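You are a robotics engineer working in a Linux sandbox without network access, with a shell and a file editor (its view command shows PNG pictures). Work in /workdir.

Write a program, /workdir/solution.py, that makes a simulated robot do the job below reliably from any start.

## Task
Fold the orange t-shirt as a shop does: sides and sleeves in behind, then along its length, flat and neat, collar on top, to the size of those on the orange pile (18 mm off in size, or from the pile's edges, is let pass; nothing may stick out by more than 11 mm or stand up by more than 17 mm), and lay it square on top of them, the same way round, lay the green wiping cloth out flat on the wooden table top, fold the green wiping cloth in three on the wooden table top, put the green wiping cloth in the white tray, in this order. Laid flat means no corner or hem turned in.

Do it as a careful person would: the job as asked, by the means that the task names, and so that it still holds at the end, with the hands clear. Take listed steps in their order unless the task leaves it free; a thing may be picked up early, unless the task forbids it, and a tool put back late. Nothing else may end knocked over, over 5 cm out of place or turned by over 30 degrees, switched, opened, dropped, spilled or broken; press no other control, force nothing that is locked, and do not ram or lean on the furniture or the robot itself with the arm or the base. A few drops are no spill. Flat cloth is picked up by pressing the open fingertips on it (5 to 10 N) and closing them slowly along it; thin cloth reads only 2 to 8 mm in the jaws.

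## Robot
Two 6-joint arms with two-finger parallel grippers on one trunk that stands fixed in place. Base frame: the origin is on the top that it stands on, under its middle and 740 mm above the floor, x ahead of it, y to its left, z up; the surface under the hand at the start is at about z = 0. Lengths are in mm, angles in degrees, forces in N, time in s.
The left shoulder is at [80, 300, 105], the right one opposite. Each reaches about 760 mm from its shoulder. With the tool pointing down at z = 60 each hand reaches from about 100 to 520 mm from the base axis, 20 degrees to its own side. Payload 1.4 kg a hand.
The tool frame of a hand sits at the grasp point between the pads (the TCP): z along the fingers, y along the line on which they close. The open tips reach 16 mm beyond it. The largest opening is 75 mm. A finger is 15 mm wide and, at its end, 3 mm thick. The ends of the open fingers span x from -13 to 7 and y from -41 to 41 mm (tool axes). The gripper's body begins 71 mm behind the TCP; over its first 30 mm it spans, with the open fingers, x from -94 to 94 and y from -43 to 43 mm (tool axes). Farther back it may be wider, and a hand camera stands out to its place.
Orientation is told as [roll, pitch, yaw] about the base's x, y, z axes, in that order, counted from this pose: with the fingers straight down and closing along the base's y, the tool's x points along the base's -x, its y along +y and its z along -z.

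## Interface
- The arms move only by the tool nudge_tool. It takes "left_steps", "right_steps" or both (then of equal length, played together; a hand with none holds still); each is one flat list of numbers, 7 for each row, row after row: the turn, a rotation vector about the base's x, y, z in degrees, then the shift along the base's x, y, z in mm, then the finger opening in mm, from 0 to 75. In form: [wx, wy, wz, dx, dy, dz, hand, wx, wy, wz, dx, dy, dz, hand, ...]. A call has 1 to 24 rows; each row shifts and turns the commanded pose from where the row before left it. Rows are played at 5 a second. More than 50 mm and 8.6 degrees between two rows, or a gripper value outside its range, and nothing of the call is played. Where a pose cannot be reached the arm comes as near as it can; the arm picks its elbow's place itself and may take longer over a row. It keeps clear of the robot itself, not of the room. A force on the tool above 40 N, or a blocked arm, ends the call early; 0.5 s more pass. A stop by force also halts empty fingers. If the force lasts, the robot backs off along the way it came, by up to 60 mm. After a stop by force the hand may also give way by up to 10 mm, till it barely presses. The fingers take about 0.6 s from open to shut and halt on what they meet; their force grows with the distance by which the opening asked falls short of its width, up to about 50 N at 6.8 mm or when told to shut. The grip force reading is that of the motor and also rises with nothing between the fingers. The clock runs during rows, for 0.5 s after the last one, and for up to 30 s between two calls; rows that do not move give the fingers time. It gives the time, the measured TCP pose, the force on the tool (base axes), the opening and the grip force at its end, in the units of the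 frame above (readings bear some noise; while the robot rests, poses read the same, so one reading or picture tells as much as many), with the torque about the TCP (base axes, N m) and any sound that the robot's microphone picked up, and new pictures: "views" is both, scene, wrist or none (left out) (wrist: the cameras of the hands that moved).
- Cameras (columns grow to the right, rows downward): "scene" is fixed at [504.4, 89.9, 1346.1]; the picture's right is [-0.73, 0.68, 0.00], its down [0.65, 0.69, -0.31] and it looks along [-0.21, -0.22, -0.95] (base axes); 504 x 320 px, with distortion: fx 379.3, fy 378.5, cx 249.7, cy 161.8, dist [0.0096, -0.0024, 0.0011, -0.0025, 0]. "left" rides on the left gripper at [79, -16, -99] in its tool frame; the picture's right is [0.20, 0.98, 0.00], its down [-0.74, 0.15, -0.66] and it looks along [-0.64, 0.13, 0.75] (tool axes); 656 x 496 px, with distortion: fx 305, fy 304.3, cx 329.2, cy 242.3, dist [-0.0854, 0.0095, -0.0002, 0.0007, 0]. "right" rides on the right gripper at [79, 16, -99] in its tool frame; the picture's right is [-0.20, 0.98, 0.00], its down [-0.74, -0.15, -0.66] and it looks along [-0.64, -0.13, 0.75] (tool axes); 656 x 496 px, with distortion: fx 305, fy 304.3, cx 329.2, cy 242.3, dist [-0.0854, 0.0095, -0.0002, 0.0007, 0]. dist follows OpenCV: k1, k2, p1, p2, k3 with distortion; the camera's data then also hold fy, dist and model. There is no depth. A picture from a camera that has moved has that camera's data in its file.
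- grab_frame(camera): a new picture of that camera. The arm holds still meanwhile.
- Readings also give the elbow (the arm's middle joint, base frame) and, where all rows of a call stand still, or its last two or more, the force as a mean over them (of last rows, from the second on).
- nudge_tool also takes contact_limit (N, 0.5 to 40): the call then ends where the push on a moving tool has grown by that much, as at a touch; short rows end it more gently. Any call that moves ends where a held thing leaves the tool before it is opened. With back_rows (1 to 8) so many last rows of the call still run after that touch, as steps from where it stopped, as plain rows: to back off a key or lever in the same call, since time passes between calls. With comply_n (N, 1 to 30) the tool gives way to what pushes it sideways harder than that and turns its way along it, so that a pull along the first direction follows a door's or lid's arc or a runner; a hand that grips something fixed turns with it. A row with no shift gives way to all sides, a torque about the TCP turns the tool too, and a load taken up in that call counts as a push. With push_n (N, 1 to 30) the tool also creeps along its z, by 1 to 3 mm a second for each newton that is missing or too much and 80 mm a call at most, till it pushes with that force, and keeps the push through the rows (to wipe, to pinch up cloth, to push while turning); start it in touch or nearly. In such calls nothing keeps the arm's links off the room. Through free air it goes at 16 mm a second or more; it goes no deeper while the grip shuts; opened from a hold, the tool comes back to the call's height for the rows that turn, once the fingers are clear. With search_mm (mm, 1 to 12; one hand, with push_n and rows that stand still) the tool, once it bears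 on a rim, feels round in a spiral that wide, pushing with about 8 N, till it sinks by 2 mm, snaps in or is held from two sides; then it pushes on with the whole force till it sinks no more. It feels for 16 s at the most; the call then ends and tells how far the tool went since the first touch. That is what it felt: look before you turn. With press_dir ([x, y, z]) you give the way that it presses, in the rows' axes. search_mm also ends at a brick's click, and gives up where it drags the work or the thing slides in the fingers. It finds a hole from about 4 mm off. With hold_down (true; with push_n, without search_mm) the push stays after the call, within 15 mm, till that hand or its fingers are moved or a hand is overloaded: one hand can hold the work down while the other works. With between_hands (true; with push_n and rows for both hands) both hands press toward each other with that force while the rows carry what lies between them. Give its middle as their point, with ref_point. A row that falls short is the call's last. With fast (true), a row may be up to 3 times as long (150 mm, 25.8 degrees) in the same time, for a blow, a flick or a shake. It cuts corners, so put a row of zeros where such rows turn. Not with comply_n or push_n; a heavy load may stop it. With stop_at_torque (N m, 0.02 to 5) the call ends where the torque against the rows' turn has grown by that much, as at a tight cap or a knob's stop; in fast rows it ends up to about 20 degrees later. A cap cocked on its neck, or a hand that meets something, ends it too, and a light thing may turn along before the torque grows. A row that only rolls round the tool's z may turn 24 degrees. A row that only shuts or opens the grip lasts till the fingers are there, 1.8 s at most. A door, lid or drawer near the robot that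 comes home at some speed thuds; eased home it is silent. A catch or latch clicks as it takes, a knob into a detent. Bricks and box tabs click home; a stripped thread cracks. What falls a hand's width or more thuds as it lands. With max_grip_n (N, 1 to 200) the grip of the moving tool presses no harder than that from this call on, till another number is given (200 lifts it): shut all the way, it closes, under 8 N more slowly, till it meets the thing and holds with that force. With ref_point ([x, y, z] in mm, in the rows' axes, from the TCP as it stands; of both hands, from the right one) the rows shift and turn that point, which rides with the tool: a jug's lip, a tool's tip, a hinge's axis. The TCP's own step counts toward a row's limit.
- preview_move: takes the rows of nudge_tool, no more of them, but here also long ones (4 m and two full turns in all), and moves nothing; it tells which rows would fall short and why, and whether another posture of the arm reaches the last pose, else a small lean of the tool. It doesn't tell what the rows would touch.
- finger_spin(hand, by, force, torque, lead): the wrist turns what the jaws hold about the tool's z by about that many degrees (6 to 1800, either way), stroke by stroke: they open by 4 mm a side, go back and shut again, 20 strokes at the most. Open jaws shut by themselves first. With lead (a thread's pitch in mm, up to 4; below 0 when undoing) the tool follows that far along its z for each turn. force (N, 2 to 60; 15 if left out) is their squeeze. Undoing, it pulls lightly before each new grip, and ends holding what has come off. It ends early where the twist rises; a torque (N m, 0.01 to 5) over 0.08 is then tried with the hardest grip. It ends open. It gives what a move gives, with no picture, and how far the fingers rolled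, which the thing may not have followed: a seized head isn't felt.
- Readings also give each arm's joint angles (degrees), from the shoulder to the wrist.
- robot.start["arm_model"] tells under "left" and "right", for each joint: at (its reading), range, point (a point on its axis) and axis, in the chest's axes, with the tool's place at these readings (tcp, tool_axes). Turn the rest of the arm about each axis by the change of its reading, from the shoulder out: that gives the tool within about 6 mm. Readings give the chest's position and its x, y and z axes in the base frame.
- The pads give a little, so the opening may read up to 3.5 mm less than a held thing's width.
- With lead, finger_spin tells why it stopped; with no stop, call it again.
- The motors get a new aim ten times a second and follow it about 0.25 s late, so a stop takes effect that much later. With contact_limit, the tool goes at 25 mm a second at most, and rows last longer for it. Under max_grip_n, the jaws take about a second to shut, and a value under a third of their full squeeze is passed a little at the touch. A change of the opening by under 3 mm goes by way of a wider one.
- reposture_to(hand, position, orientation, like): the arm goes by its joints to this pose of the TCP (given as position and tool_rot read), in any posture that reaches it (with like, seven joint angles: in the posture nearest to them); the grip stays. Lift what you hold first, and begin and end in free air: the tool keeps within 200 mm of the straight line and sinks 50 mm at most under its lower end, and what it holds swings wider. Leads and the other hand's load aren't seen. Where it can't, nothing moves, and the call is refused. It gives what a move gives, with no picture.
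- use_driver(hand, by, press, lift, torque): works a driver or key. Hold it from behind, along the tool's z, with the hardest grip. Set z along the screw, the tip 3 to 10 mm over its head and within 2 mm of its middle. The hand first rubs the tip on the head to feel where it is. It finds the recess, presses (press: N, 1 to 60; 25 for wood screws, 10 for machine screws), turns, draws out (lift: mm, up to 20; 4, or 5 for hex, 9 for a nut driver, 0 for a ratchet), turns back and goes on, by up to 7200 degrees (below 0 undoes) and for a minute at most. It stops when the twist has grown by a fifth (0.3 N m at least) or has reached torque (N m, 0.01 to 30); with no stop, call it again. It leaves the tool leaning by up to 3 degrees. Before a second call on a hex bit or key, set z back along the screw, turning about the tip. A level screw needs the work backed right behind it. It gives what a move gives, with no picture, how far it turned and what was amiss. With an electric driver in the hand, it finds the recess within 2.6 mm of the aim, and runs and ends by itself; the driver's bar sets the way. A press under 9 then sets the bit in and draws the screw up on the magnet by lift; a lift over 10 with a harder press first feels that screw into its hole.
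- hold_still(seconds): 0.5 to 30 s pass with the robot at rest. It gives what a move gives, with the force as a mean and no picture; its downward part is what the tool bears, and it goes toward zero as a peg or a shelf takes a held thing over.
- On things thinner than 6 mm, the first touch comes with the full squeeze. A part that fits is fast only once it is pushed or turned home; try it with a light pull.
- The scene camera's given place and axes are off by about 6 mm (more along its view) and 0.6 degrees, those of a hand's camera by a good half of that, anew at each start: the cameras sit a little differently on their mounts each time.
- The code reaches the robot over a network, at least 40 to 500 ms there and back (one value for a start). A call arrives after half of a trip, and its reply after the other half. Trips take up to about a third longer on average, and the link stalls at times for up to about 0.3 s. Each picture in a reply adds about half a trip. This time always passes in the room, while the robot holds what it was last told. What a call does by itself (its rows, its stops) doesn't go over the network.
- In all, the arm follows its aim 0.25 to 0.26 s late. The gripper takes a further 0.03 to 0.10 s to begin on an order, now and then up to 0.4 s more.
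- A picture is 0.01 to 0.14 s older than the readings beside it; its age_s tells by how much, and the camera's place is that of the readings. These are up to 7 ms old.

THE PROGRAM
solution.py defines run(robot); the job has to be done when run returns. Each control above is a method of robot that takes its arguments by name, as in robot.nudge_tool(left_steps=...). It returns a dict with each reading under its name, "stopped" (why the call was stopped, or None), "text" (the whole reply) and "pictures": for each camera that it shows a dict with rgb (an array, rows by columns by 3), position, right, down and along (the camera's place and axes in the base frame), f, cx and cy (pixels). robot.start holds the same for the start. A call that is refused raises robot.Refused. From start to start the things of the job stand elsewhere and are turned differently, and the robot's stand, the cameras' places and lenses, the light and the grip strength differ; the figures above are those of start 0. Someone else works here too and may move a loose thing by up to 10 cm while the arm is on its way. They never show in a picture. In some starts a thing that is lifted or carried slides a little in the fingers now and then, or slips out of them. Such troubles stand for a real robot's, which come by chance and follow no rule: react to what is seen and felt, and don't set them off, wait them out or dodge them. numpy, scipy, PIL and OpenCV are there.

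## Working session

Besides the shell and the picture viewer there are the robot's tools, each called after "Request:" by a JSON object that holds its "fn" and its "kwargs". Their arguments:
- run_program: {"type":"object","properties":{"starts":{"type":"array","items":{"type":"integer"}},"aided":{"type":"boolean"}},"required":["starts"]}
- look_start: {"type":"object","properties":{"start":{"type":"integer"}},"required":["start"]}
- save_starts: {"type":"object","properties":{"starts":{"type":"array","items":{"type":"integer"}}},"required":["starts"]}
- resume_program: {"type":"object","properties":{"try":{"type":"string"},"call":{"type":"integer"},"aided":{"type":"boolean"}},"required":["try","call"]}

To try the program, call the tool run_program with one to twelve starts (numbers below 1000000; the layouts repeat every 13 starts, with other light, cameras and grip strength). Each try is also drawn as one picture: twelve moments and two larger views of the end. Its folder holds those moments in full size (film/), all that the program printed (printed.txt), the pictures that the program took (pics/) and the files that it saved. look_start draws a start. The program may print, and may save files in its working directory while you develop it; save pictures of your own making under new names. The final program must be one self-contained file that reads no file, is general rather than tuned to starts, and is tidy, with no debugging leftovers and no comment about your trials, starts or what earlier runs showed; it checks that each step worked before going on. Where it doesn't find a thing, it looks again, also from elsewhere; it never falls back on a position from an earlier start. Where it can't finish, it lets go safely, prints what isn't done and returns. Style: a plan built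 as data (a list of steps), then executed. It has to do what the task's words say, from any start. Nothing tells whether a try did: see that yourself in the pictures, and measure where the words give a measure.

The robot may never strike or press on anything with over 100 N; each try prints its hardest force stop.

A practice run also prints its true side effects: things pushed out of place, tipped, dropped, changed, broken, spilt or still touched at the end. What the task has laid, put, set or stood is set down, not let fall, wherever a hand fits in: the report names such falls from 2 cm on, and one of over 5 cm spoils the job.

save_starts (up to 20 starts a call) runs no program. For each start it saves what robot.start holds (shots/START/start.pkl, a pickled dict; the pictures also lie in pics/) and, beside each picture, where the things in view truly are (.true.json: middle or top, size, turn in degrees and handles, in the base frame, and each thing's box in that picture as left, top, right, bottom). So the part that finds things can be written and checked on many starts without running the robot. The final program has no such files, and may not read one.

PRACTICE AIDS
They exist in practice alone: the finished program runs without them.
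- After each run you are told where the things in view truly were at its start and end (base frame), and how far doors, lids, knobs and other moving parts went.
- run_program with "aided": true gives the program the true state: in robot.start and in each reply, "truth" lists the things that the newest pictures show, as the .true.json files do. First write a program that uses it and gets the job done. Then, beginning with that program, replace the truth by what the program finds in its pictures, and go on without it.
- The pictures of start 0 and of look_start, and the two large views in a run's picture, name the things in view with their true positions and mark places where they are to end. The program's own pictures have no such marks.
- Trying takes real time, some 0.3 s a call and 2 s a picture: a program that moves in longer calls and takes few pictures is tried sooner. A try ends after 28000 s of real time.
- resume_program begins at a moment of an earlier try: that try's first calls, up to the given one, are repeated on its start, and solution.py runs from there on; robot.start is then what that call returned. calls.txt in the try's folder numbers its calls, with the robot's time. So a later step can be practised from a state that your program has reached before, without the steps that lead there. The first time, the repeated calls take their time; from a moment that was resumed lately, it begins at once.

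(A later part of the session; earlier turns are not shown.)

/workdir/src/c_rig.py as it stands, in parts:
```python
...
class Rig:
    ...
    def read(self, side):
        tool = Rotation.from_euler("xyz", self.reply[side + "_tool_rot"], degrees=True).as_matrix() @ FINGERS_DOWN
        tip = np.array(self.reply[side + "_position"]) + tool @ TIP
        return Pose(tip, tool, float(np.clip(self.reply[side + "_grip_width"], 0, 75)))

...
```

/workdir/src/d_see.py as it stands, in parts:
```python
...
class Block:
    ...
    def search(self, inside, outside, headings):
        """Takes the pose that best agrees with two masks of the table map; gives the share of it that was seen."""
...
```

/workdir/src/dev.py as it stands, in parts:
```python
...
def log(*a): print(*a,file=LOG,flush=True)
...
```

Request:
{"fn": "run_program", "kwargs": {"starts": [0,1,2,3,4,5,6,7,8,9,10,11], "aided": true}}

```text
start 0: the program ran to its end; ended at 511 s after 352 calls; force stops 1, the hardest at 40 N; side effects: none; picture: runs/019_start0/film.png
truly, at the start (base frame, mm): orange t-shirt middle [423.0, -229.0, 2.0], its own corners (two of the hem, then the upper outer ends) [[686.0, -51.0, 2.0], [679.0, -416.0, 3.0], [291.0, -501.0, 3.0], [301.0, 48.0, 3.0]], the middle of its top edge [199.0, -225.0, 2.0], 100% lying open; green wiping cloth middle [230.0, -614.0, 20.0], its own corners [[243.0, -724.0, 3.0], [199.0, -675.0, 1.0], [108.0, -598.0, 4.0], [307.0, -653.0, 1.0]], 28% lying open; wooden table top top [340.0, -159.0, 0.0], turned 90.0 degrees; wiper tray top [265.0, 266.0, 4.0], turned 76.0 degrees; white tray middle [265.0, 266.0, 13.0], turned 76.0 degrees; folded orange t-shirt middle [554.0, 129.0, 31.0], turned 83.0 degrees; folded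 orange t-shirt middle [557.0, 143.0, 10.0], turned 80.0 degrees
truly, at the end (base frame, mm): orange t-shirt middle [575.0, 147.0, 51.0], its own corners (two of the hem, then the upper outer ends) [[407.0, 137.0, 37.0], [480.0, 267.0, 16.0], [534.0, 185.0, 50.0], [483.0, 69.0, 60.0]], the middle of its top edge [482.0, 142.0, 47.0], 32% lying open; green wiping cloth middle [353.0, -338.0, 7.0], its own corners [[244.0, -362.0, 9.0], [331.0, -524.0, 26.0], [352.0, -194.0, 3.0], [419.0, -200.0, 1.0]], 56% lying open; wooden table top top [340.0, -159.0, 0.0], turned 90.0 degrees; wiper tray top [265.0, 266.0, 4.0], turned 76.0 degrees; white tray middle [265.0, 266.0, 13.0], turned 76.0 degrees; folded orange t-shirt middle [555.0, 129.0, 31.0], turned 83.0 degrees; folded orange t-shirt middle [558.0, 143.0, 10.0], turned 81.0 degrees
Setback in the step 'lay the green cloth out flat': the green cloth shows no corner next to the one in the hand
Setback in the step 'lay the green cloth out flat': the green cloth shows no corner next to the one in the hand
Setback in the step 'lay the green cloth out flat': the green cloth's tail is out of reach

start 1: the program ran to its end; ended at 406 s after 271 calls; force stops 0; side effects: none; picture: runs/019_start1/film.png
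truly, at the start (base frame, mm): orange t-shirt middle [441.0, -249.0, 2.0], its own corners (two of the hem, then the upper outer ends) [[701.0, -67.0, 2.0], [701.0, -431.0, 3.0], [314.0, -524.0, 3.0], [314.0, 26.0, 3.0]], the middle of its top edge [217.0, -249.0, 2.0], 100% lying open; green wiping cloth middle [142.0, -624.0, 16.0], its own corners [[146.0, -738.0, 1.0], [97.0, -679.0, 1.0], [15.0, -573.0, 1.0], [222.0, -669.0, 1.0]], 29% lying open; wooden table top top [340.0, -159.0, 0.0], turned 90.0 degrees; wiper tray top [258.0, 216.0, 4.0], turned -89.0 degrees; white tray middle [258.0, 216.0, 13.0], turned -89.0 degrees; folded orange t-shirt middle [523.0, 164.0, 31.0], turned 100.0 degrees; folded orange t-shirt middle [520.0, 165.0, 10.0], turned 97.0 degrees
truly, at the end (base frame, mm): orange t-shirt middle [500.0, 172.0, 51.0], its own corners (two of the hem, then the upper outer ends) [[380.0, 92.0, 19.0], [364.0, 217.0, 15.0], [414.0, 230.0, 51.0], [451.0, 102.0, 57.0]], the middle of its top edge [415.0, 146.0, 48.0], 29% lying open; green wiping cloth middle [453.0, -275.0, 6.0], its own corners [[381.0, -439.0, 5.0], [550.0, -444.0, 14.0], [316.0, -208.0, 5.0], [431.0, -106.0, 1.0]], 52% lying open; wooden table top top [340.0, -159.0, 0.0], turned 90.0 degrees; wiper tray top [258.0, 216.0, 4.0], turned -89.0 degrees; white tray middle [258.0, 216.0, 13.0], turned -89.0 degrees; folded orange t-shirt middle [523.0, 164.0, 31.0], turned 100.0 degrees; folded orange t-shirt middle [520.0, 165.0, 10.0], turned 97.0 degrees
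Setback in the step 'lay the green cloth out flat': the green cloth shows no corner next to the one in the hand

start 2: the program ran to its end; ended at 407 s after 274 calls; force stops 1, the hardest at 40 N; side effects: none; picture: runs/019_start2/film.png
truly, at the start (base frame, mm): orange t-shirt middle [441.0, -249.0, 2.0], its own corners (two of the hem, then the upper outer ends) [[701.0, -67.0, 2.0], [701.0, -431.0, 3.0], [314.0, -524.0, 3.0], [314.0, 26.0, 3.0]], the middle of its top edge [217.0, -249.0, 2.0], 100% lying open; green wiping cloth middle [171.0, -631.0, 16.0], its own corners [[224.0, -726.0, 1.0], [159.0, -712.0, 1.0], [66.0, -648.0, 1.0], [236.0, -661.0, 3.0]], 27% lying open; wooden table top top [340.0, -159.0, 0.0], turned 90.0 degrees; wiper tray top [258.0, 222.0, 4.0], turned 109.0 degrees; white tray middle [258.0, 222.0, 13.0], turned 109.0 degrees; folded orange t-shirt middle [573.0, 213.0, 31.0], turned 93.0 degrees; folded orange t-shirt middle [573.0, 219.0, 10.0], turned 91.0 degrees
truly, at the end (base frame, mm): orange t-shirt middle [567.0, 228.0, 54.0], its own corners (two of the hem, then the upper outer ends) [[445.0, 168.0, 38.0], [443.0, 320.0, 29.0], [519.0, 313.0, 53.0], [529.0, 245.0, 47.0]], the middle of its top edge [470.0, 192.0, 48.0], 29% lying open; green wiping cloth middle [479.0, -251.0, 5.0], its own corners [[530.0, -78.0, 4.0], [655.0, -267.0, 1.0], [455.0, -370.0, 1.0], [289.0, -271.0, 1.0]], 72% lying open; wooden table top top [340.0, -159.0, 0.0], turned 90.0 degrees; wiper tray top [258.0, 222.0, 4.0], turned 109.0 degrees; white tray middle [258.0, 222.0, 13.0], turned 109.0 degrees; folded orange t-shirt middle [573.0, 213.0, 31.0], turned 93.0 degrees; folded orange t-shirt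 middle [573.0, 219.0, 10.0], turned 91.0 degrees

start 3: the program ran to its end; ended at 414 s after 267 calls; force stops 0; side effects: none; picture: runs/019_start3/film.png
truly, at the start (base frame, mm): orange t-shirt middle [391.0, -249.0, 2.0], its own corners (two of the hem, then the upper outer ends) [[651.0, -67.0, 2.0], [651.0, -431.0, 3.0], [264.0, -524.0, 3.0], [264.0, 26.0, 3.0]], the middle of its top edge [167.0, -249.0, 2.0], 100% lying open; green wiping cloth middle [98.0, -620.0, 20.0], its own corners [[127.0, -715.0, 5.0], [67.0, -678.0, 1.0], [-25.0, -602.0, 4.0], [180.0, -660.0, 1.0]], 23% lying open; wooden table top top [290.0, -159.0, 0.0], turned 90.0 degrees; wiper tray top [240.0, 226.0, 4.0], turned 90.0 degrees; white tray middle [240.0, 226.0, 13.0], turned 90.0 degrees; folded orange t-shirt middle [515.0, 91.0, 31.0], turned 91.0 degrees; folded orange t-shirt middle [518.0, 99.0, 10.0], turned 89.0 degrees
truly, at the end (base frame, mm): orange t-shirt middle [322.0, -307.0, 18.0], its own corners (two of the hem, then the upper outer ends) [[233.0, -128.0, 22.0], [367.0, -53.0, 13.0], [365.0, -173.0, 37.0], [323.0, -374.0, 35.0]], the middle of its top edge [343.0, -409.0, 46.0], 45% lying open; green wiping cloth middle [316.0, -367.0, 9.0], its own corners [[303.0, -560.0, 13.0], [340.0, -403.0, 2.0], [333.0, -169.0, 1.0], [367.0, -276.0, 28.0]], 31% lying open; wooden table top top [290.0, -159.0, 0.0], turned 90.0 degrees; wiper tray top [240.0, 226.0, 4.0], turned 90.0 degrees; white tray middle [240.0, 226.0, 13.0], turned 90.0 degrees; folded orange t-shirt middle [515.0, 91.0, 31.0], turned 91.0 degrees; folded orange t-shirt middle [518.0, 99.0, 10.0], turned 89.0 degrees
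Setback in the step 'turn the shirt the same way round as the pile': the packet has no straight fold
Setback in the step 'turn the shirt the same way round as the pile': the packet has no straight fold
Setback in the step 'turn the shirt the same way round as the pile': the packet has no straight fold
Setback in the step 'lay the green cloth out flat': the green cloth shows no corner next to the one in the hand
Setback in the step 'lay the green cloth out flat': the green cloth shows no corner next to the one in the hand
Setback in the step 'lay the green cloth out flat': the trailed cloth is not in sight

start 4: the program ran to its end; ended at 552 s after 350 calls; force stops 0; side effects: none; picture: runs/019_start4/film.png
truly, at the start (base frame, mm): orange t-shirt middle [441.0, -249.0, 2.0], its own corners (two of the hem, then the upper outer ends) [[701.0, -67.0, 2.0], [701.0, -431.0, 3.0], [314.0, -524.0, 3.0], [314.0, 26.0, 3.0]], the middle of its top edge [217.0, -249.0, 2.0], 100% lying open; green wiping cloth middle [200.0, -637.0, 19.0], its own corners [[201.0, -751.0, 8.0], [160.0, -697.0, 1.0], [101.0, -624.0, 1.0], [304.0, -678.0, 1.0]], 27% lying open; wooden table top top [340.0, -159.0, 0.0], turned 90.0 degrees; wiper tray top [267.0, 240.0, 4.0], turned -77.0 degrees; white tray middle [267.0, 240.0, 13.0], turned -77.0 degrees; folded orange t-shirt middle [566.0, 133.0, 31.0], turned 94.0 degrees; folded orange t-shirt middle [566.0, 139.0, 10.0], turned 91.0 degrees
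truly, at the end (base frame, mm): orange t-shirt middle [555.0, 114.0, 53.0], its own corners (two of the hem, then the upper outer ends) [[429.0, 66.0, 13.0], [443.0, 213.0, 43.0], [511.0, 106.0, 46.0], [512.0, 121.0, 53.0]], the middle of its top edge [454.0, 122.0, 49.0], 29% lying open; green wiping cloth middle [465.0, -312.0, 6.0], its own corners [[318.0, -247.0, 10.0], [442.0, -126.0, 1.0], [387.0, -455.0, 11.0], [594.0, -445.0, 16.0]], 53% lying open; wooden table top top [340.0, -159.0, 0.0], turned 90.0 degrees; wiper tray top [267.0, 240.0, 4.0], turned -77.0 degrees; white tray middle [267.0, 240.0, 13.0], turned -77.0 degrees; folded orange t-shirt middle [566.0, 133.0, 31.0], turned 94.0 degrees; folded orange t-shirt middle [566.0, 139.0, 10.0], turned 91.0 degrees
Setback in the step 'lay the green cloth out flat': the green cloth shows no corner next to the one in the hand
Setback in the step 'lay the green cloth out flat': the green cloth shows no corner next to the one in the hand

start 5: the program ran to its end; ended at 476 s after 293 calls; force stops 1, the hardest at 44 N; side effects: none; picture: runs/019_start5/film.png
truly, at the start (base frame, mm): orange t-shirt middle [441.0, -249.0, 2.0], its own corners (two of the hem, then the upper outer ends) [[701.0, -67.0, 2.0], [701.0, -431.0, 3.0], [314.0, -524.0, 3.0], [314.0, 26.0, 3.0]], the middle of its top edge [217.0, -249.0, 2.0], 100% lying open; green wiping cloth middle [137.0, -631.0, 19.0], its own corners [[176.0, -738.0, 6.0], [123.0, -707.0, 1.0], [35.0, -634.0, 1.0], [247.0, -623.0, 1.0]], 27% lying open; wooden table top top [340.0, -159.0, 0.0], turned 90.0 degrees; wiper tray top [290.0, 226.0, 4.0], turned 90.0 degrees; white tray middle [290.0, 226.0, 13.0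], turned 90.0 degrees; folded orange t-shirt middle [556.0, 151.0, 31.0], turned 104.0 degrees; folded orange t-shirt middle [554.0, 153.0, 10.0], turned 101.0 degrees
truly, at the end (base frame, mm): orange t-shirt middle [542.0, 158.0, 54.0], its own corners (two of the hem, then the upper outer ends) [[440.0, 54.0, 31.0], [383.0, 217.0, 22.0], [473.0, 169.0, 46.0], [491.0, 136.0, 47.0]], the middle of its top edge [444.0, 141.0, 49.0], 28% lying open; green wiping cloth middle [451.0, -225.0, 5.0], its own corners [[349.0, -257.0, 2.0], [243.0, -180.0, 4.0], [500.0, -107.0, 15.0], [617.0, -254.0, 34.0]], 64% lying open; wooden table top top [340.0, -159.0, 0.0], turned 90.0 degrees; wiper tray top [290.0, 226.0, 4.0], turned 90.0 degrees; white tray middle [290.0, 226.0, 13.0], turned 90.0 degrees; folded orange t-shirt middle [558.0, 151.0, 31.0], turned 104.0 degrees; folded orange t-shirt middle [555.0, 152.0, 10.0], turned 101.0 degrees
Setback in the step 'lay the green cloth out flat': the cloth slipped from the fingers
Setback in the step 'lay the green cloth out flat': stopped in row 16 (right hand): the force on the tool passed its limit at 44 N (the readings are from after the stop); the commanded pose is now the measured one

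start 6: the program ran to its end; ended at 720 s after 450 calls; force stops 6, the hardest at 40 N; side effects: camp tee on the floor; picture: runs/019_start6/film.png
truly, at the start (base frame, mm): orange t-shirt middle [441.0, -249.0, 2.0], its own corners (two of the hem, then the upper outer ends) [[701.0, -67.0, 2.0], [701.0, -431.0, 3.0], [314.0, -524.0, 3.0], [314.0, 26.0, 3.0]], the middle of its top edge [217.0, -249.0, 2.0], 100% lying open; green wiping cloth middle [216.0, -639.0, 17.0], its own corners [[221.0, -756.0, 8.0], [186.0, -708.0, 1.0], [104.0, -635.0, 1.0], [313.0, -668.0, 2.0]], 30% lying open; wooden table top top [340.0, -159.0, 0.0], turned 90.0 degrees; wiper tray top [251.0, 267.0, 4.0], turned -92.0 degrees; white tray middle [251.0, 267.0, 13.0], turned -92.0 degrees; folded orange t-shirt middle [524.0, 190.0, 31.0], turned 86.0 degrees; folded orange t-shirt middle [526.0, 201.0, 10.0], turned 84.0 degrees
truly, at the end (base frame, mm): green wiping cloth middle [450.0, -325.0, 7.0], its own corners [[318.0, -275.0, 1.0], [426.0, -142.0, 18.0], [345.0, -454.0, 7.0], [543.0, -488.0, 17.0]], 54% lying open; wooden table top top [340.0, -159.0, 0.0], turned 90.0 degrees; wiper tray top [251.0, 267.0, 4.0], turned -92.0 degrees; white tray middle [251.0, 267.0, 13.0], turned -92.0 degrees; folded orange t-shirt middle [524.0, 190.0, 31.0], turned 86.0 degrees; folded orange t-shirt middle [526.0, 201.0, 10.0], turned 84.0 degrees
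Setback in the step 'lay the shirt on the pile': the fingers shut on nothing
Setback in the step 'lay the shirt on the pile': the fingers shut on nothing
Setback in the step 'lay the shirt on the pile': the fingers shut on nothing
Setback in the step 'lay the green cloth out flat': the cloth slipped from the fingers
Setback in the step 'lay the green cloth out flat': the green cloth shows no corner next to the one in the hand
Setback in the step 'lay the green cloth out flat': the green cloth shows no corner next to the one in the hand

start 7: the program ran to its end; ended at 466 s after 315 calls; force stops 1, the hardest at 40 N; side effects: camp tee on the floor; picture: runs/019_start7/film.png
truly, at the start (base frame, mm): orange t-shirt middle [441.0, -249.0, 2.0], its own corners (two of the hem, then the upper outer ends) [[701.0, -67.0, 2.0], [701.0, -431.0, 3.0], [314.0, -524.0, 3.0], [314.0, 26.0, 3.0]], the middle of its top edge [217.0, -249.0, 2.0], 100% lying open; green wiping cloth middle [178.0, -642.0, 19.0], its own corners [[216.0, -750.0, 1.0], [147.0, -708.0, 1.0], [57.0, -626.0, 1.0], [262.0, -684.0, 1.0]], 28% lying open; wooden table top top [340.0, -159.0, 0.0], turned 90.0 degrees; wiper tray top [290.0, 226.0, 4.0], turned 90.0 degrees; white tray middle [290.0, 226.0, 13.0], turned 90.0 degrees; folded orange t-shirt middle [574.0, 187.0, 31.0], turned 94.0 degrees; folded orange t-shirt middle [573.0, 193.0, 10.0], turned 91.0 degrees
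truly, at the end (base frame, mm): green wiping cloth middle [235.0, -392.0, 17.0], its own corners [[255.0, -412.0, 1.0], [299.0, -477.0, 1.0], [297.0, -414.0, 43.0], [228.0, -432.0, 39.0]], 19% lying open; wooden table top top [340.0, -159.0, 0.0], turned 90.0 degrees; wiper tray top [290.0, 226.0, 4.0], turned 90.0 degrees; white tray middle [290.0, 226.0, 13.0], turned 90.0 degrees; folded orange t-shirt middle [574.0, 187.0, 31.0], turned 94.0 degrees; folded orange t-shirt middle [573.0, 193.0, 10.0], turned 91.0 degrees
Setback in the step 'lay the shirt on the pile': the place for the cloth is not where it was seen
Setback in the step 'lay the shirt on the pile': the place for the cloth is not where it was seen
Setback in the step 'lay the shirt on the pile': the place for the cloth is not where it was seen
Setback in the step 'lay the green cloth out flat': the cloth slipped from the fingers
Setback in the step 'lay the green cloth out flat': stopped in row 2 (left hand): the held thing left the tool; the commanded pose is now the measured one

start 8: the program ran to its end; ended at 407 s after 254 calls; force stops 1, the hardest at 40 N; side effects: none; picture: runs/019_start8/film.png
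truly, at the start (base frame, mm): orange t-shirt middle [401.0, -233.0, 2.0], its own corners (two of the hem, then the upper outer ends) [[662.0, -52.0, 2.0], [659.0, -417.0, 3.0], [272.0, -506.0, 3.0], [276.0, 42.0, 3.0]], the middle of its top edge [177.0, -231.0, 2.0], 100% lying open; green wiping cloth middle [136.0, -647.0, 18.0], its own corners [[155.0, -756.0, 9.0], [110.0, -717.0, 1.0], [3.0, -608.0, 6.0], [206.0, -686.0, 6.0]], 27% lying open; wooden table top top [290.0, -159.0, 0.0], turned 90.0 degrees; wiper tray top [240.0, 226.0, 4.0], turned 90.0 degrees; folded orange t-shirt middle [500.0, 212.0, 31.0], turned 91.0 degrees; folded orange t-shirt middle [502.0, 220.0, 10.0], turned 89.0 degrees; white tray middle [240.0, 226.0, 13.0], turned 90.0 degrees
truly, at the end (base frame, mm): orange t-shirt middle [489.0, 249.0, 50.0], its own corners (two of the hem, then the upper outer ends) [[357.0, 223.0, 43.0], [383.0, 345.0, 13.0], [416.0, 273.0, 47.0], [425.0, 258.0, 52.0]], the middle of its top edge [387.0, 256.0, 48.0], 28% lying open; green wiping cloth middle [491.0, -307.0, 4.0], its own corners [[606.0, -479.0, 1.0], [365.0, -442.0, 4.0], [442.0, -83.0, 7.0], [382.0, -271.0, 6.0]], 63% lying open; wooden table top top [290.0, -159.0, 0.0], turned 90.0 degrees; wiper tray top [240.0, 226.0, 4.0], turned 90.0 degrees; white tray middle [240.0, 226.0, 13.0], turned 90.0 degrees; folded orange t-shirt middle [500.0, 212.0, 31.0], turned 91.0 degrees; folded orange t-shirt middle [502.0, 220.0, 10.0], turned 89.0 degrees
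Setback in the step 'lay the green cloth out flat': the green cloth shows no corner next to the one in the hand
Setback in the step 'lay the green cloth out flat': the fingers shut on nothing
Setback in the step 'lay the green cloth out flat': the fingers shut on nothing
Setback in the step 'lay the green cloth out flat': the green cloth shows no corner next to the one in the hand

start 9: the program ran to its end; ended at 375 s after 247 calls; force stops 0; side effects: none; picture: runs/019_start9/film.png
truly, at the start (base frame, mm): orange t-shirt middle [391.0, -249.0, 2.0], its own corners (two of the hem, then the upper outer ends) [[651.0, -67.0, 2.0], [651.0, -431.0, 3.0], [264.0, -524.0, 3.0], [264.0, 26.0, 3.0]], the middle of its top edge [167.0, -249.0, 2.0], 100% lying open; green wiping cloth middle [108.0, -633.0, 19.0], its own corners [[140.0, -733.0, 1.0], [83.0, -700.0, 1.0], [9.0, -638.0, 3.0], [177.0, -663.0, 3.0]], 27% lying open; wooden table top top [290.0, -159.0, 0.0], turned 90.0 degrees; wiper tray top [240.0, 226.0, 4.0], turned 90.0 degrees; folded orange t-shirt middle [502.0, 145.0, 31.0], turned 99.0 degrees; white tray middle [240.0, 226.0, 13.0], turned 90.0 degrees; folded orange t-shirt middle [499.0, 147.0, 10.0], turned 97.0 degrees
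truly, at the end (base frame, mm): orange t-shirt middle [381.0, -398.0, 18.0], its own corners (two of the hem, then the upper outer ends) [[364.0, -219.0, 6.0], [369.0, -325.0, 47.0], [372.0, -382.0, 32.0], [316.0, -395.0, 16.0]], the middle of its top edge [300.0, -325.0, 9.0], 22% lying open; green wiping cloth middle [414.0, -283.0, 17.0], its own corners [[507.0, -462.0, 15.0], [345.0, -475.0, 23.0], [287.0, -112.0, 6.0], [394.0, -106.0, 25.0]], 70% lying open; wooden table top top [290.0, -159.0, 0.0], turned 90.0 degrees; wiper tray top [240.0, 226.0, 4.0], turned 90.0 degrees; white tray middle [240.0, 226.0, 13.0], turned 90.0 degrees; folded orange t-shirt middle [502.0, 145.0, 31.0], turned 99.0 degrees; folded orange t-shirt middle [499.0, 147.0, 10.0], turned 97.0 degrees
Setback in the step 'turn the shirt the same way round as the pile': the cloth is not where it was seen
Setback in the step 'turn the shirt the same way round as the pile': the packet has no straight fold
Setback in the step 'turn the shirt the same way round as the pile': the packet has no straight fold
Setback in the step 'lay the green cloth out flat': the green cloth shows no corner next to the one in the hand
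Setback in the step 'lay the green cloth out flat': the green cloth shows no corner next to the one in the hand
Setback in the step 'lay the green cloth out flat': the green cloth's tail is out of reach
Setback in the step 'lay the green cloth out flat': the green cloth shows no corner next to the one in the hand

start 10: the program ran to its end; ended at 373 s after 236 calls; force stops 1, the hardest at 40 N; side effects: none; picture: runs/019_start10/film.png
truly, at the start (base frame, mm): orange t-shirt middle [441.0, -249.0, 2.0], its own corners (two of the hem, then the upper outer ends) [[701.0, -67.0, 2.0], [701.0, -431.0, 3.0], [314.0, -524.0, 3.0], [314.0, 26.0, 3.0]], the middle of its top edge [217.0, -249.0, 2.0], 100% lying open; green wiping cloth middle [175.0, -628.0, 16.0], its own corners [[197.0, -733.0, 1.0], [140.0, -693.0, 1.0], [45.0, -611.0, 1.0], [254.0, -658.0, 1.0]], 30% lying open; wooden table top top [340.0, -159.0, 0.0], turned 90.0 degrees; wiper tray top [290.0, 226.0, 4.0], turned 90.0 degrees; white tray middle [290.0, 226.0, 13.0], turned 90.0 degrees; folded orange t-shirt middle [552.0, 226.0, 31.0], turned 97.0 degrees; folded orange t-shirt middle [550.0, 230.0, 10.0], turned 94.0 degrees
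truly, at the end (base frame, mm): orange t-shirt middle [313.0, -351.0, 20.0], its own corners (two of the hem, then the upper outer ends) [[243.0, -160.0, 9.0], [375.0, -92.0, 11.0], [332.0, -474.0, 21.0], [373.0, -450.0, 13.0]], the middle of its top edge [399.0, -432.0, 30.0], 37% lying open; green wiping cloth middle [298.0, -341.0, 14.0], its own corners [[344.0, -157.0, 1.0], [243.0, -206.0, 34.0], [355.0, -517.0, 30.0], [398.0, -378.0, 1.0]], 32% lying open; wooden table top top [340.0, -159.0, 0.0], turned 90.0 degrees; wiper tray top [290.0, 226.0, 4.0], turned 90.0 degrees; white tray middle [290.0, 226.0, 13.0], turned 90.0 degrees; folded orange t-shirt middle [552.0, 226.0, 31.0], turned 97.0 degrees; folded orange t-shirt middle [550.0, 230.0, 10.0], turned 94.0 degrees
Setback in the step 'turn the shirt the same way round as the pile': the packet has no straight fold
Setback in the step 'turn the shirt the same way round as the pile': the packet has no straight fold
Setback in the step 'turn the shirt the same way round as the pile': the packet has no straight fold
Setback in the step 'lay the green cloth out flat': the green cloth shows no corner next to the one in the hand
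Setback in the step 'lay the green cloth out flat': the trailed cloth is not in sight
Setback in the step 'lay the green cloth out flat': the green cloth is not in sight

start 11: the program ran to its end; ended at 468 s after 291 calls; force stops 0; side effects: none; picture: runs/019_start11/film.png
truly, at the start (base frame, mm): orange t-shirt middle [441.0, -249.0, 2.0], its own corners (two of the hem, then the upper outer ends) [[701.0, -67.0, 2.0], [701.0, -431.0, 3.0], [314.0, -524.0, 3.0], [314.0, 26.0, 3.0]], the middle of its top edge [217.0, -249.0, 2.0], 100% lying open; green wiping cloth middle [232.0, -627.0, 16.0], its own corners [[232.0, -738.0, 1.0], [195.0, -689.0, 1.0], [113.0, -564.0, 1.0], [323.0, -657.0, 4.0]], 30% lying open; wooden table top top [340.0, -159.0, 0.0], turned 90.0 degrees; wiper tray top [290.0, 226.0, 4.0], turned 90.0 degrees; white tray middle [290.0, 226.0, 13.0], turned 90.0 degrees; folded orange t-shirt middle [548.0, 145.0, 31.0], turned 94.0 degrees; folded orange t-shirt middle [547.0, 151.0, 10.0], turned 92.0 degrees
truly, at the end (base frame, mm): orange t-shirt middle [539.0, 153.0, 54.0], its own corners (two of the hem, then the upper outer ends) [[418.0, 90.0, 52.0], [407.0, 229.0, 41.0], [493.0, 154.0, 47.0], [472.0, 145.0, 50.0]], the middle of its top edge [436.0, 146.0, 48.0], 29% lying open; green wiping cloth middle [395.0, -256.0, 2.0], its own corners [[536.0, -91.0, 2.0], [585.0, -309.0, 10.0], [250.0, -425.0, 3.0], [206.0, -183.0, 1.0]], 95% lying open; wooden table top top [340.0, -159.0, 0.0], turned 90.0 degrees; wiper tray top [290.0, 226.0, 4.0], turned 90.0 degrees; white tray middle [290.0, 226.0, 13.0], turned 90.0 degrees; folded orange t-shirt middle [548.0, 145.0, 31.0], turned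 94.0 degrees; folded orange t-shirt middle [547.0, 151.0, 10.0], turned 92.0 degrees
Setback in the step 'lay the green cloth out flat': the green cloth shows no corner next to the one in the hand
Setback in the step 'lay the green cloth out flat': the fingers shut on nothing
Setback in the step 'lay the green cloth out flat': the fingers shut on nothing
```

```bash
cd /workdir; cat tools/seq.py; cat tools/mont.py; python3 tools/mont.py 4 490 $(for s in 0 1 2 4 5 8 11; do ls runs/019_start$s/w_*piletop.png runs/019_start$s/w_*pilenear.png; done)
```

```text
import sys,glob
from PIL import Image, ImageDraw
# usage: seq.py width cols x0,x1,y0,y1 pattern... ; all files in a grid
w=int(sys.argv[1]); cols=int(sys.argv[2]); x0,x1,y0,y1=map(float,sys.argv[3].split(','))
box=[int(v/1.5) for v in (450-y1,760-x1,450-y0,760-x0)]
h=int(w*(box[3]-box[1])/(box[2]-box[0]))
cells=[]
for r in sys.argv[4:]:
    fs=sorted(glob.glob(r)); cells+=fs+[None]*(-len(fs)%cols)
W=Image.new('RGB',(w*cols,h*(len(cells)//cols)))
for k,f in enumerate(cells):
    if f:
        im=Image.open(f).crop(box).resize((w,h),Image.LANCZOS)
        ImageDraw.Draw(im).text((3,3),f.split('/')[-2][9:]+' '+f.split('/')[-1][4:-4],fill=(0,0,255)); W.paste(im,(w*(k%cols),h*(k//cols)))
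W.save('/workdir/v/a.png'); print(W.size)
import sys
from PIL import Image, ImageDraw
def mont(files,out,cols=3,w=500):
    import os
    if os.path.exists(out): os.remove(out)
    files=[f for f in files if os.path.exists(f)]
    ims=[Image.open(f).convert('RGB') for f in files]
    h=max(int(w*i.size[1]/i.size[0]) for i in ims)
    W=Image.new('RGB',(w*cols,h*((len(ims)+cols-1)//cols)))
    for k,(f,i) in enumerate(zip(files,ims)):
        i=i.resize((w,int(w*i.size[1]/i.size[0])),Image.LANCZOS)
        ImageDraw.Draw(i).text((4,4),f.split('/')[-1][:-4],fill=(0,0,255))
        W.paste(i,(w*(k%cols),h*(k//cols)))
    W.save(out)
if __name__=='__main__':
    mont(sys.argv[3:],'/workdir/v/a.png',int(sys.argv[1]),int(sys.argv[2]))
```

View /workdir/v/a.png

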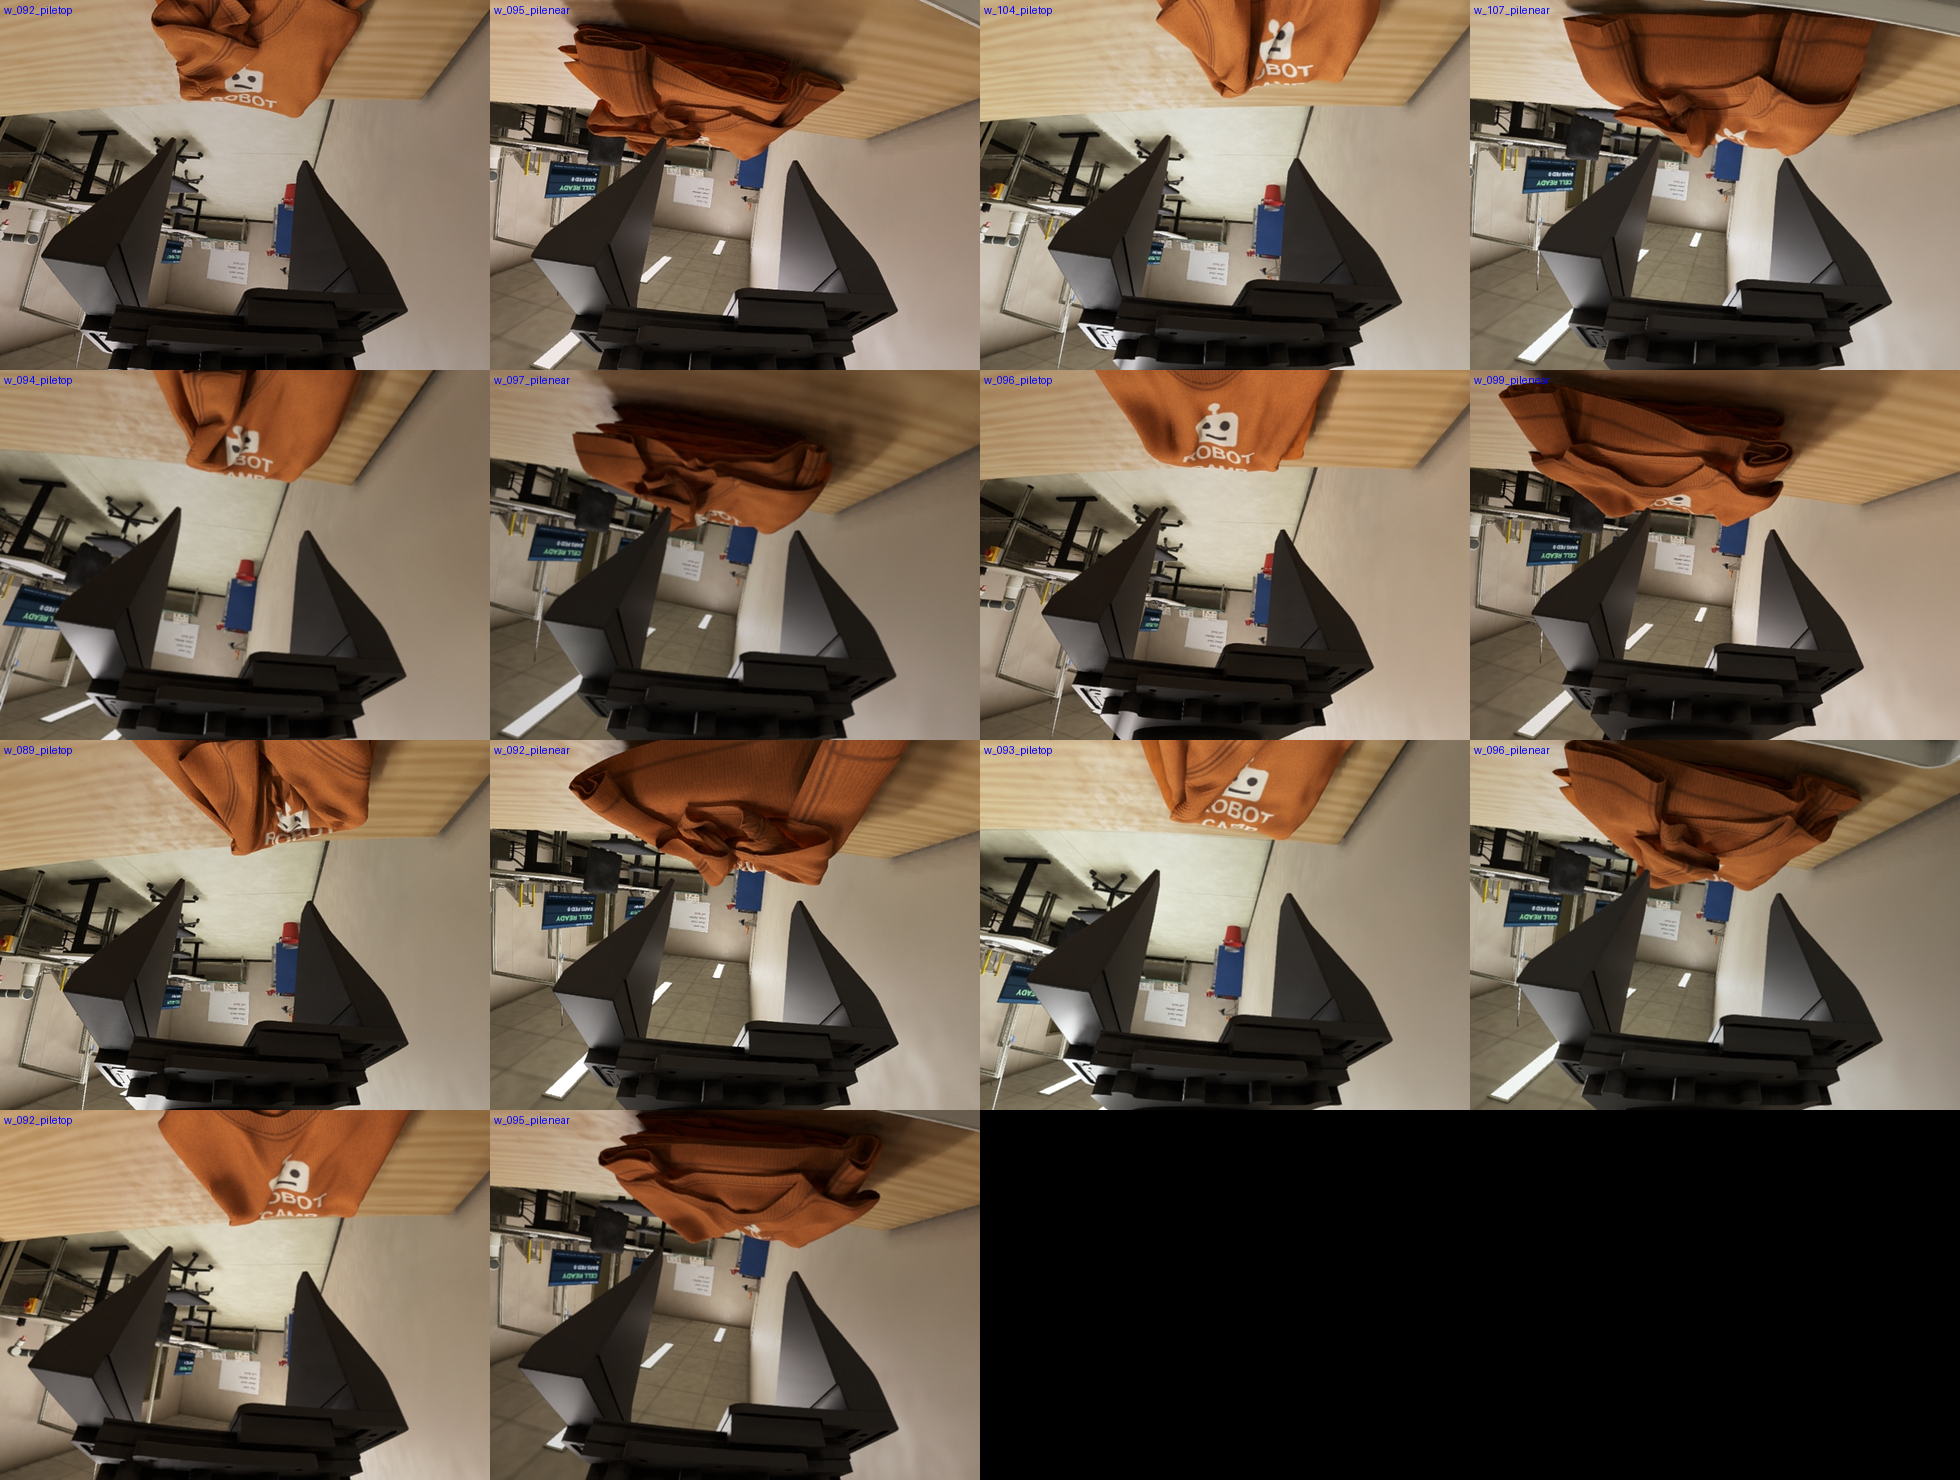

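```bash
cd /workdir; mkdir -p /tmp/sel; cat > /tmp/phase.py <<'E'
import sys,glob,re,os
from PIL import Image, ImageDraw
# phase.py RUN shirt|green W COLS box starts...
run,ph,w,cols=sys.argv[1],sys.argv[2],int(sys.argv[3]),int(sys.argv[4]); x0,x1,y0,y1=map(float,sys.argv[5].split(','))
box=[int(v/1.5) for v in (450-y1,760-x1,450-y0,760-x0)]; h=int(w*(box[3]-box[1])/(box[2]-box[0])); cells=[]
skip=int(os.environ.get('SKIP',0)); mx=int(os.environ.get('MAX',99))
for s in sys.argv[6:]:
    d=f'/workdir/runs/{run}_start{s}'; t=open(d+'/log.txt').read()
    m=re.search(r'STEP lay the green cloth out flat call (\d+)',t); g=int(m.group(1)) if m else 9999
    m=re.search(r'STEP '+os.environ.get('FROM','')+r'.*? call (\d+)',t); f0=int(m.group(1)) if m else 0
    fs=[f for f in sorted(glob.glob(d+'/top_*.png')) if (int(f.split('top_')[1][:3])>=g)==(ph=='green') and int(f.split('top_')[1][:3])>=f0][skip:skip+mx]
    cells+=fs+[None]*(-len(fs)%cols)
W=Image.new('RGB',(w*cols,h*(len(cells)//cols)))
for k,f in enumerate(cells):
    if f:
        im=Image.open(f).crop(box).resize((w,h),Image.LANCZOS)
        ImageDraw.Draw(im).text((3,3),f.split('/')[-2][9:]+' '+f.split('/')[-1][4:-4],fill=(0,0,255)); W.paste(im,(w*(k%cols),h*(k//cols)))
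W.save('/workdir/v/a.png'); print(W.size)
E
cp /tmp/phase.py tools/phase.py; FROM='fold the shirt along' MAX=6 python3 tools/phase.py 019 shirt 320 6 130,750,-520,380 0 1 2 3 4 5 8 11
```

```text
(1920, 1760)
```

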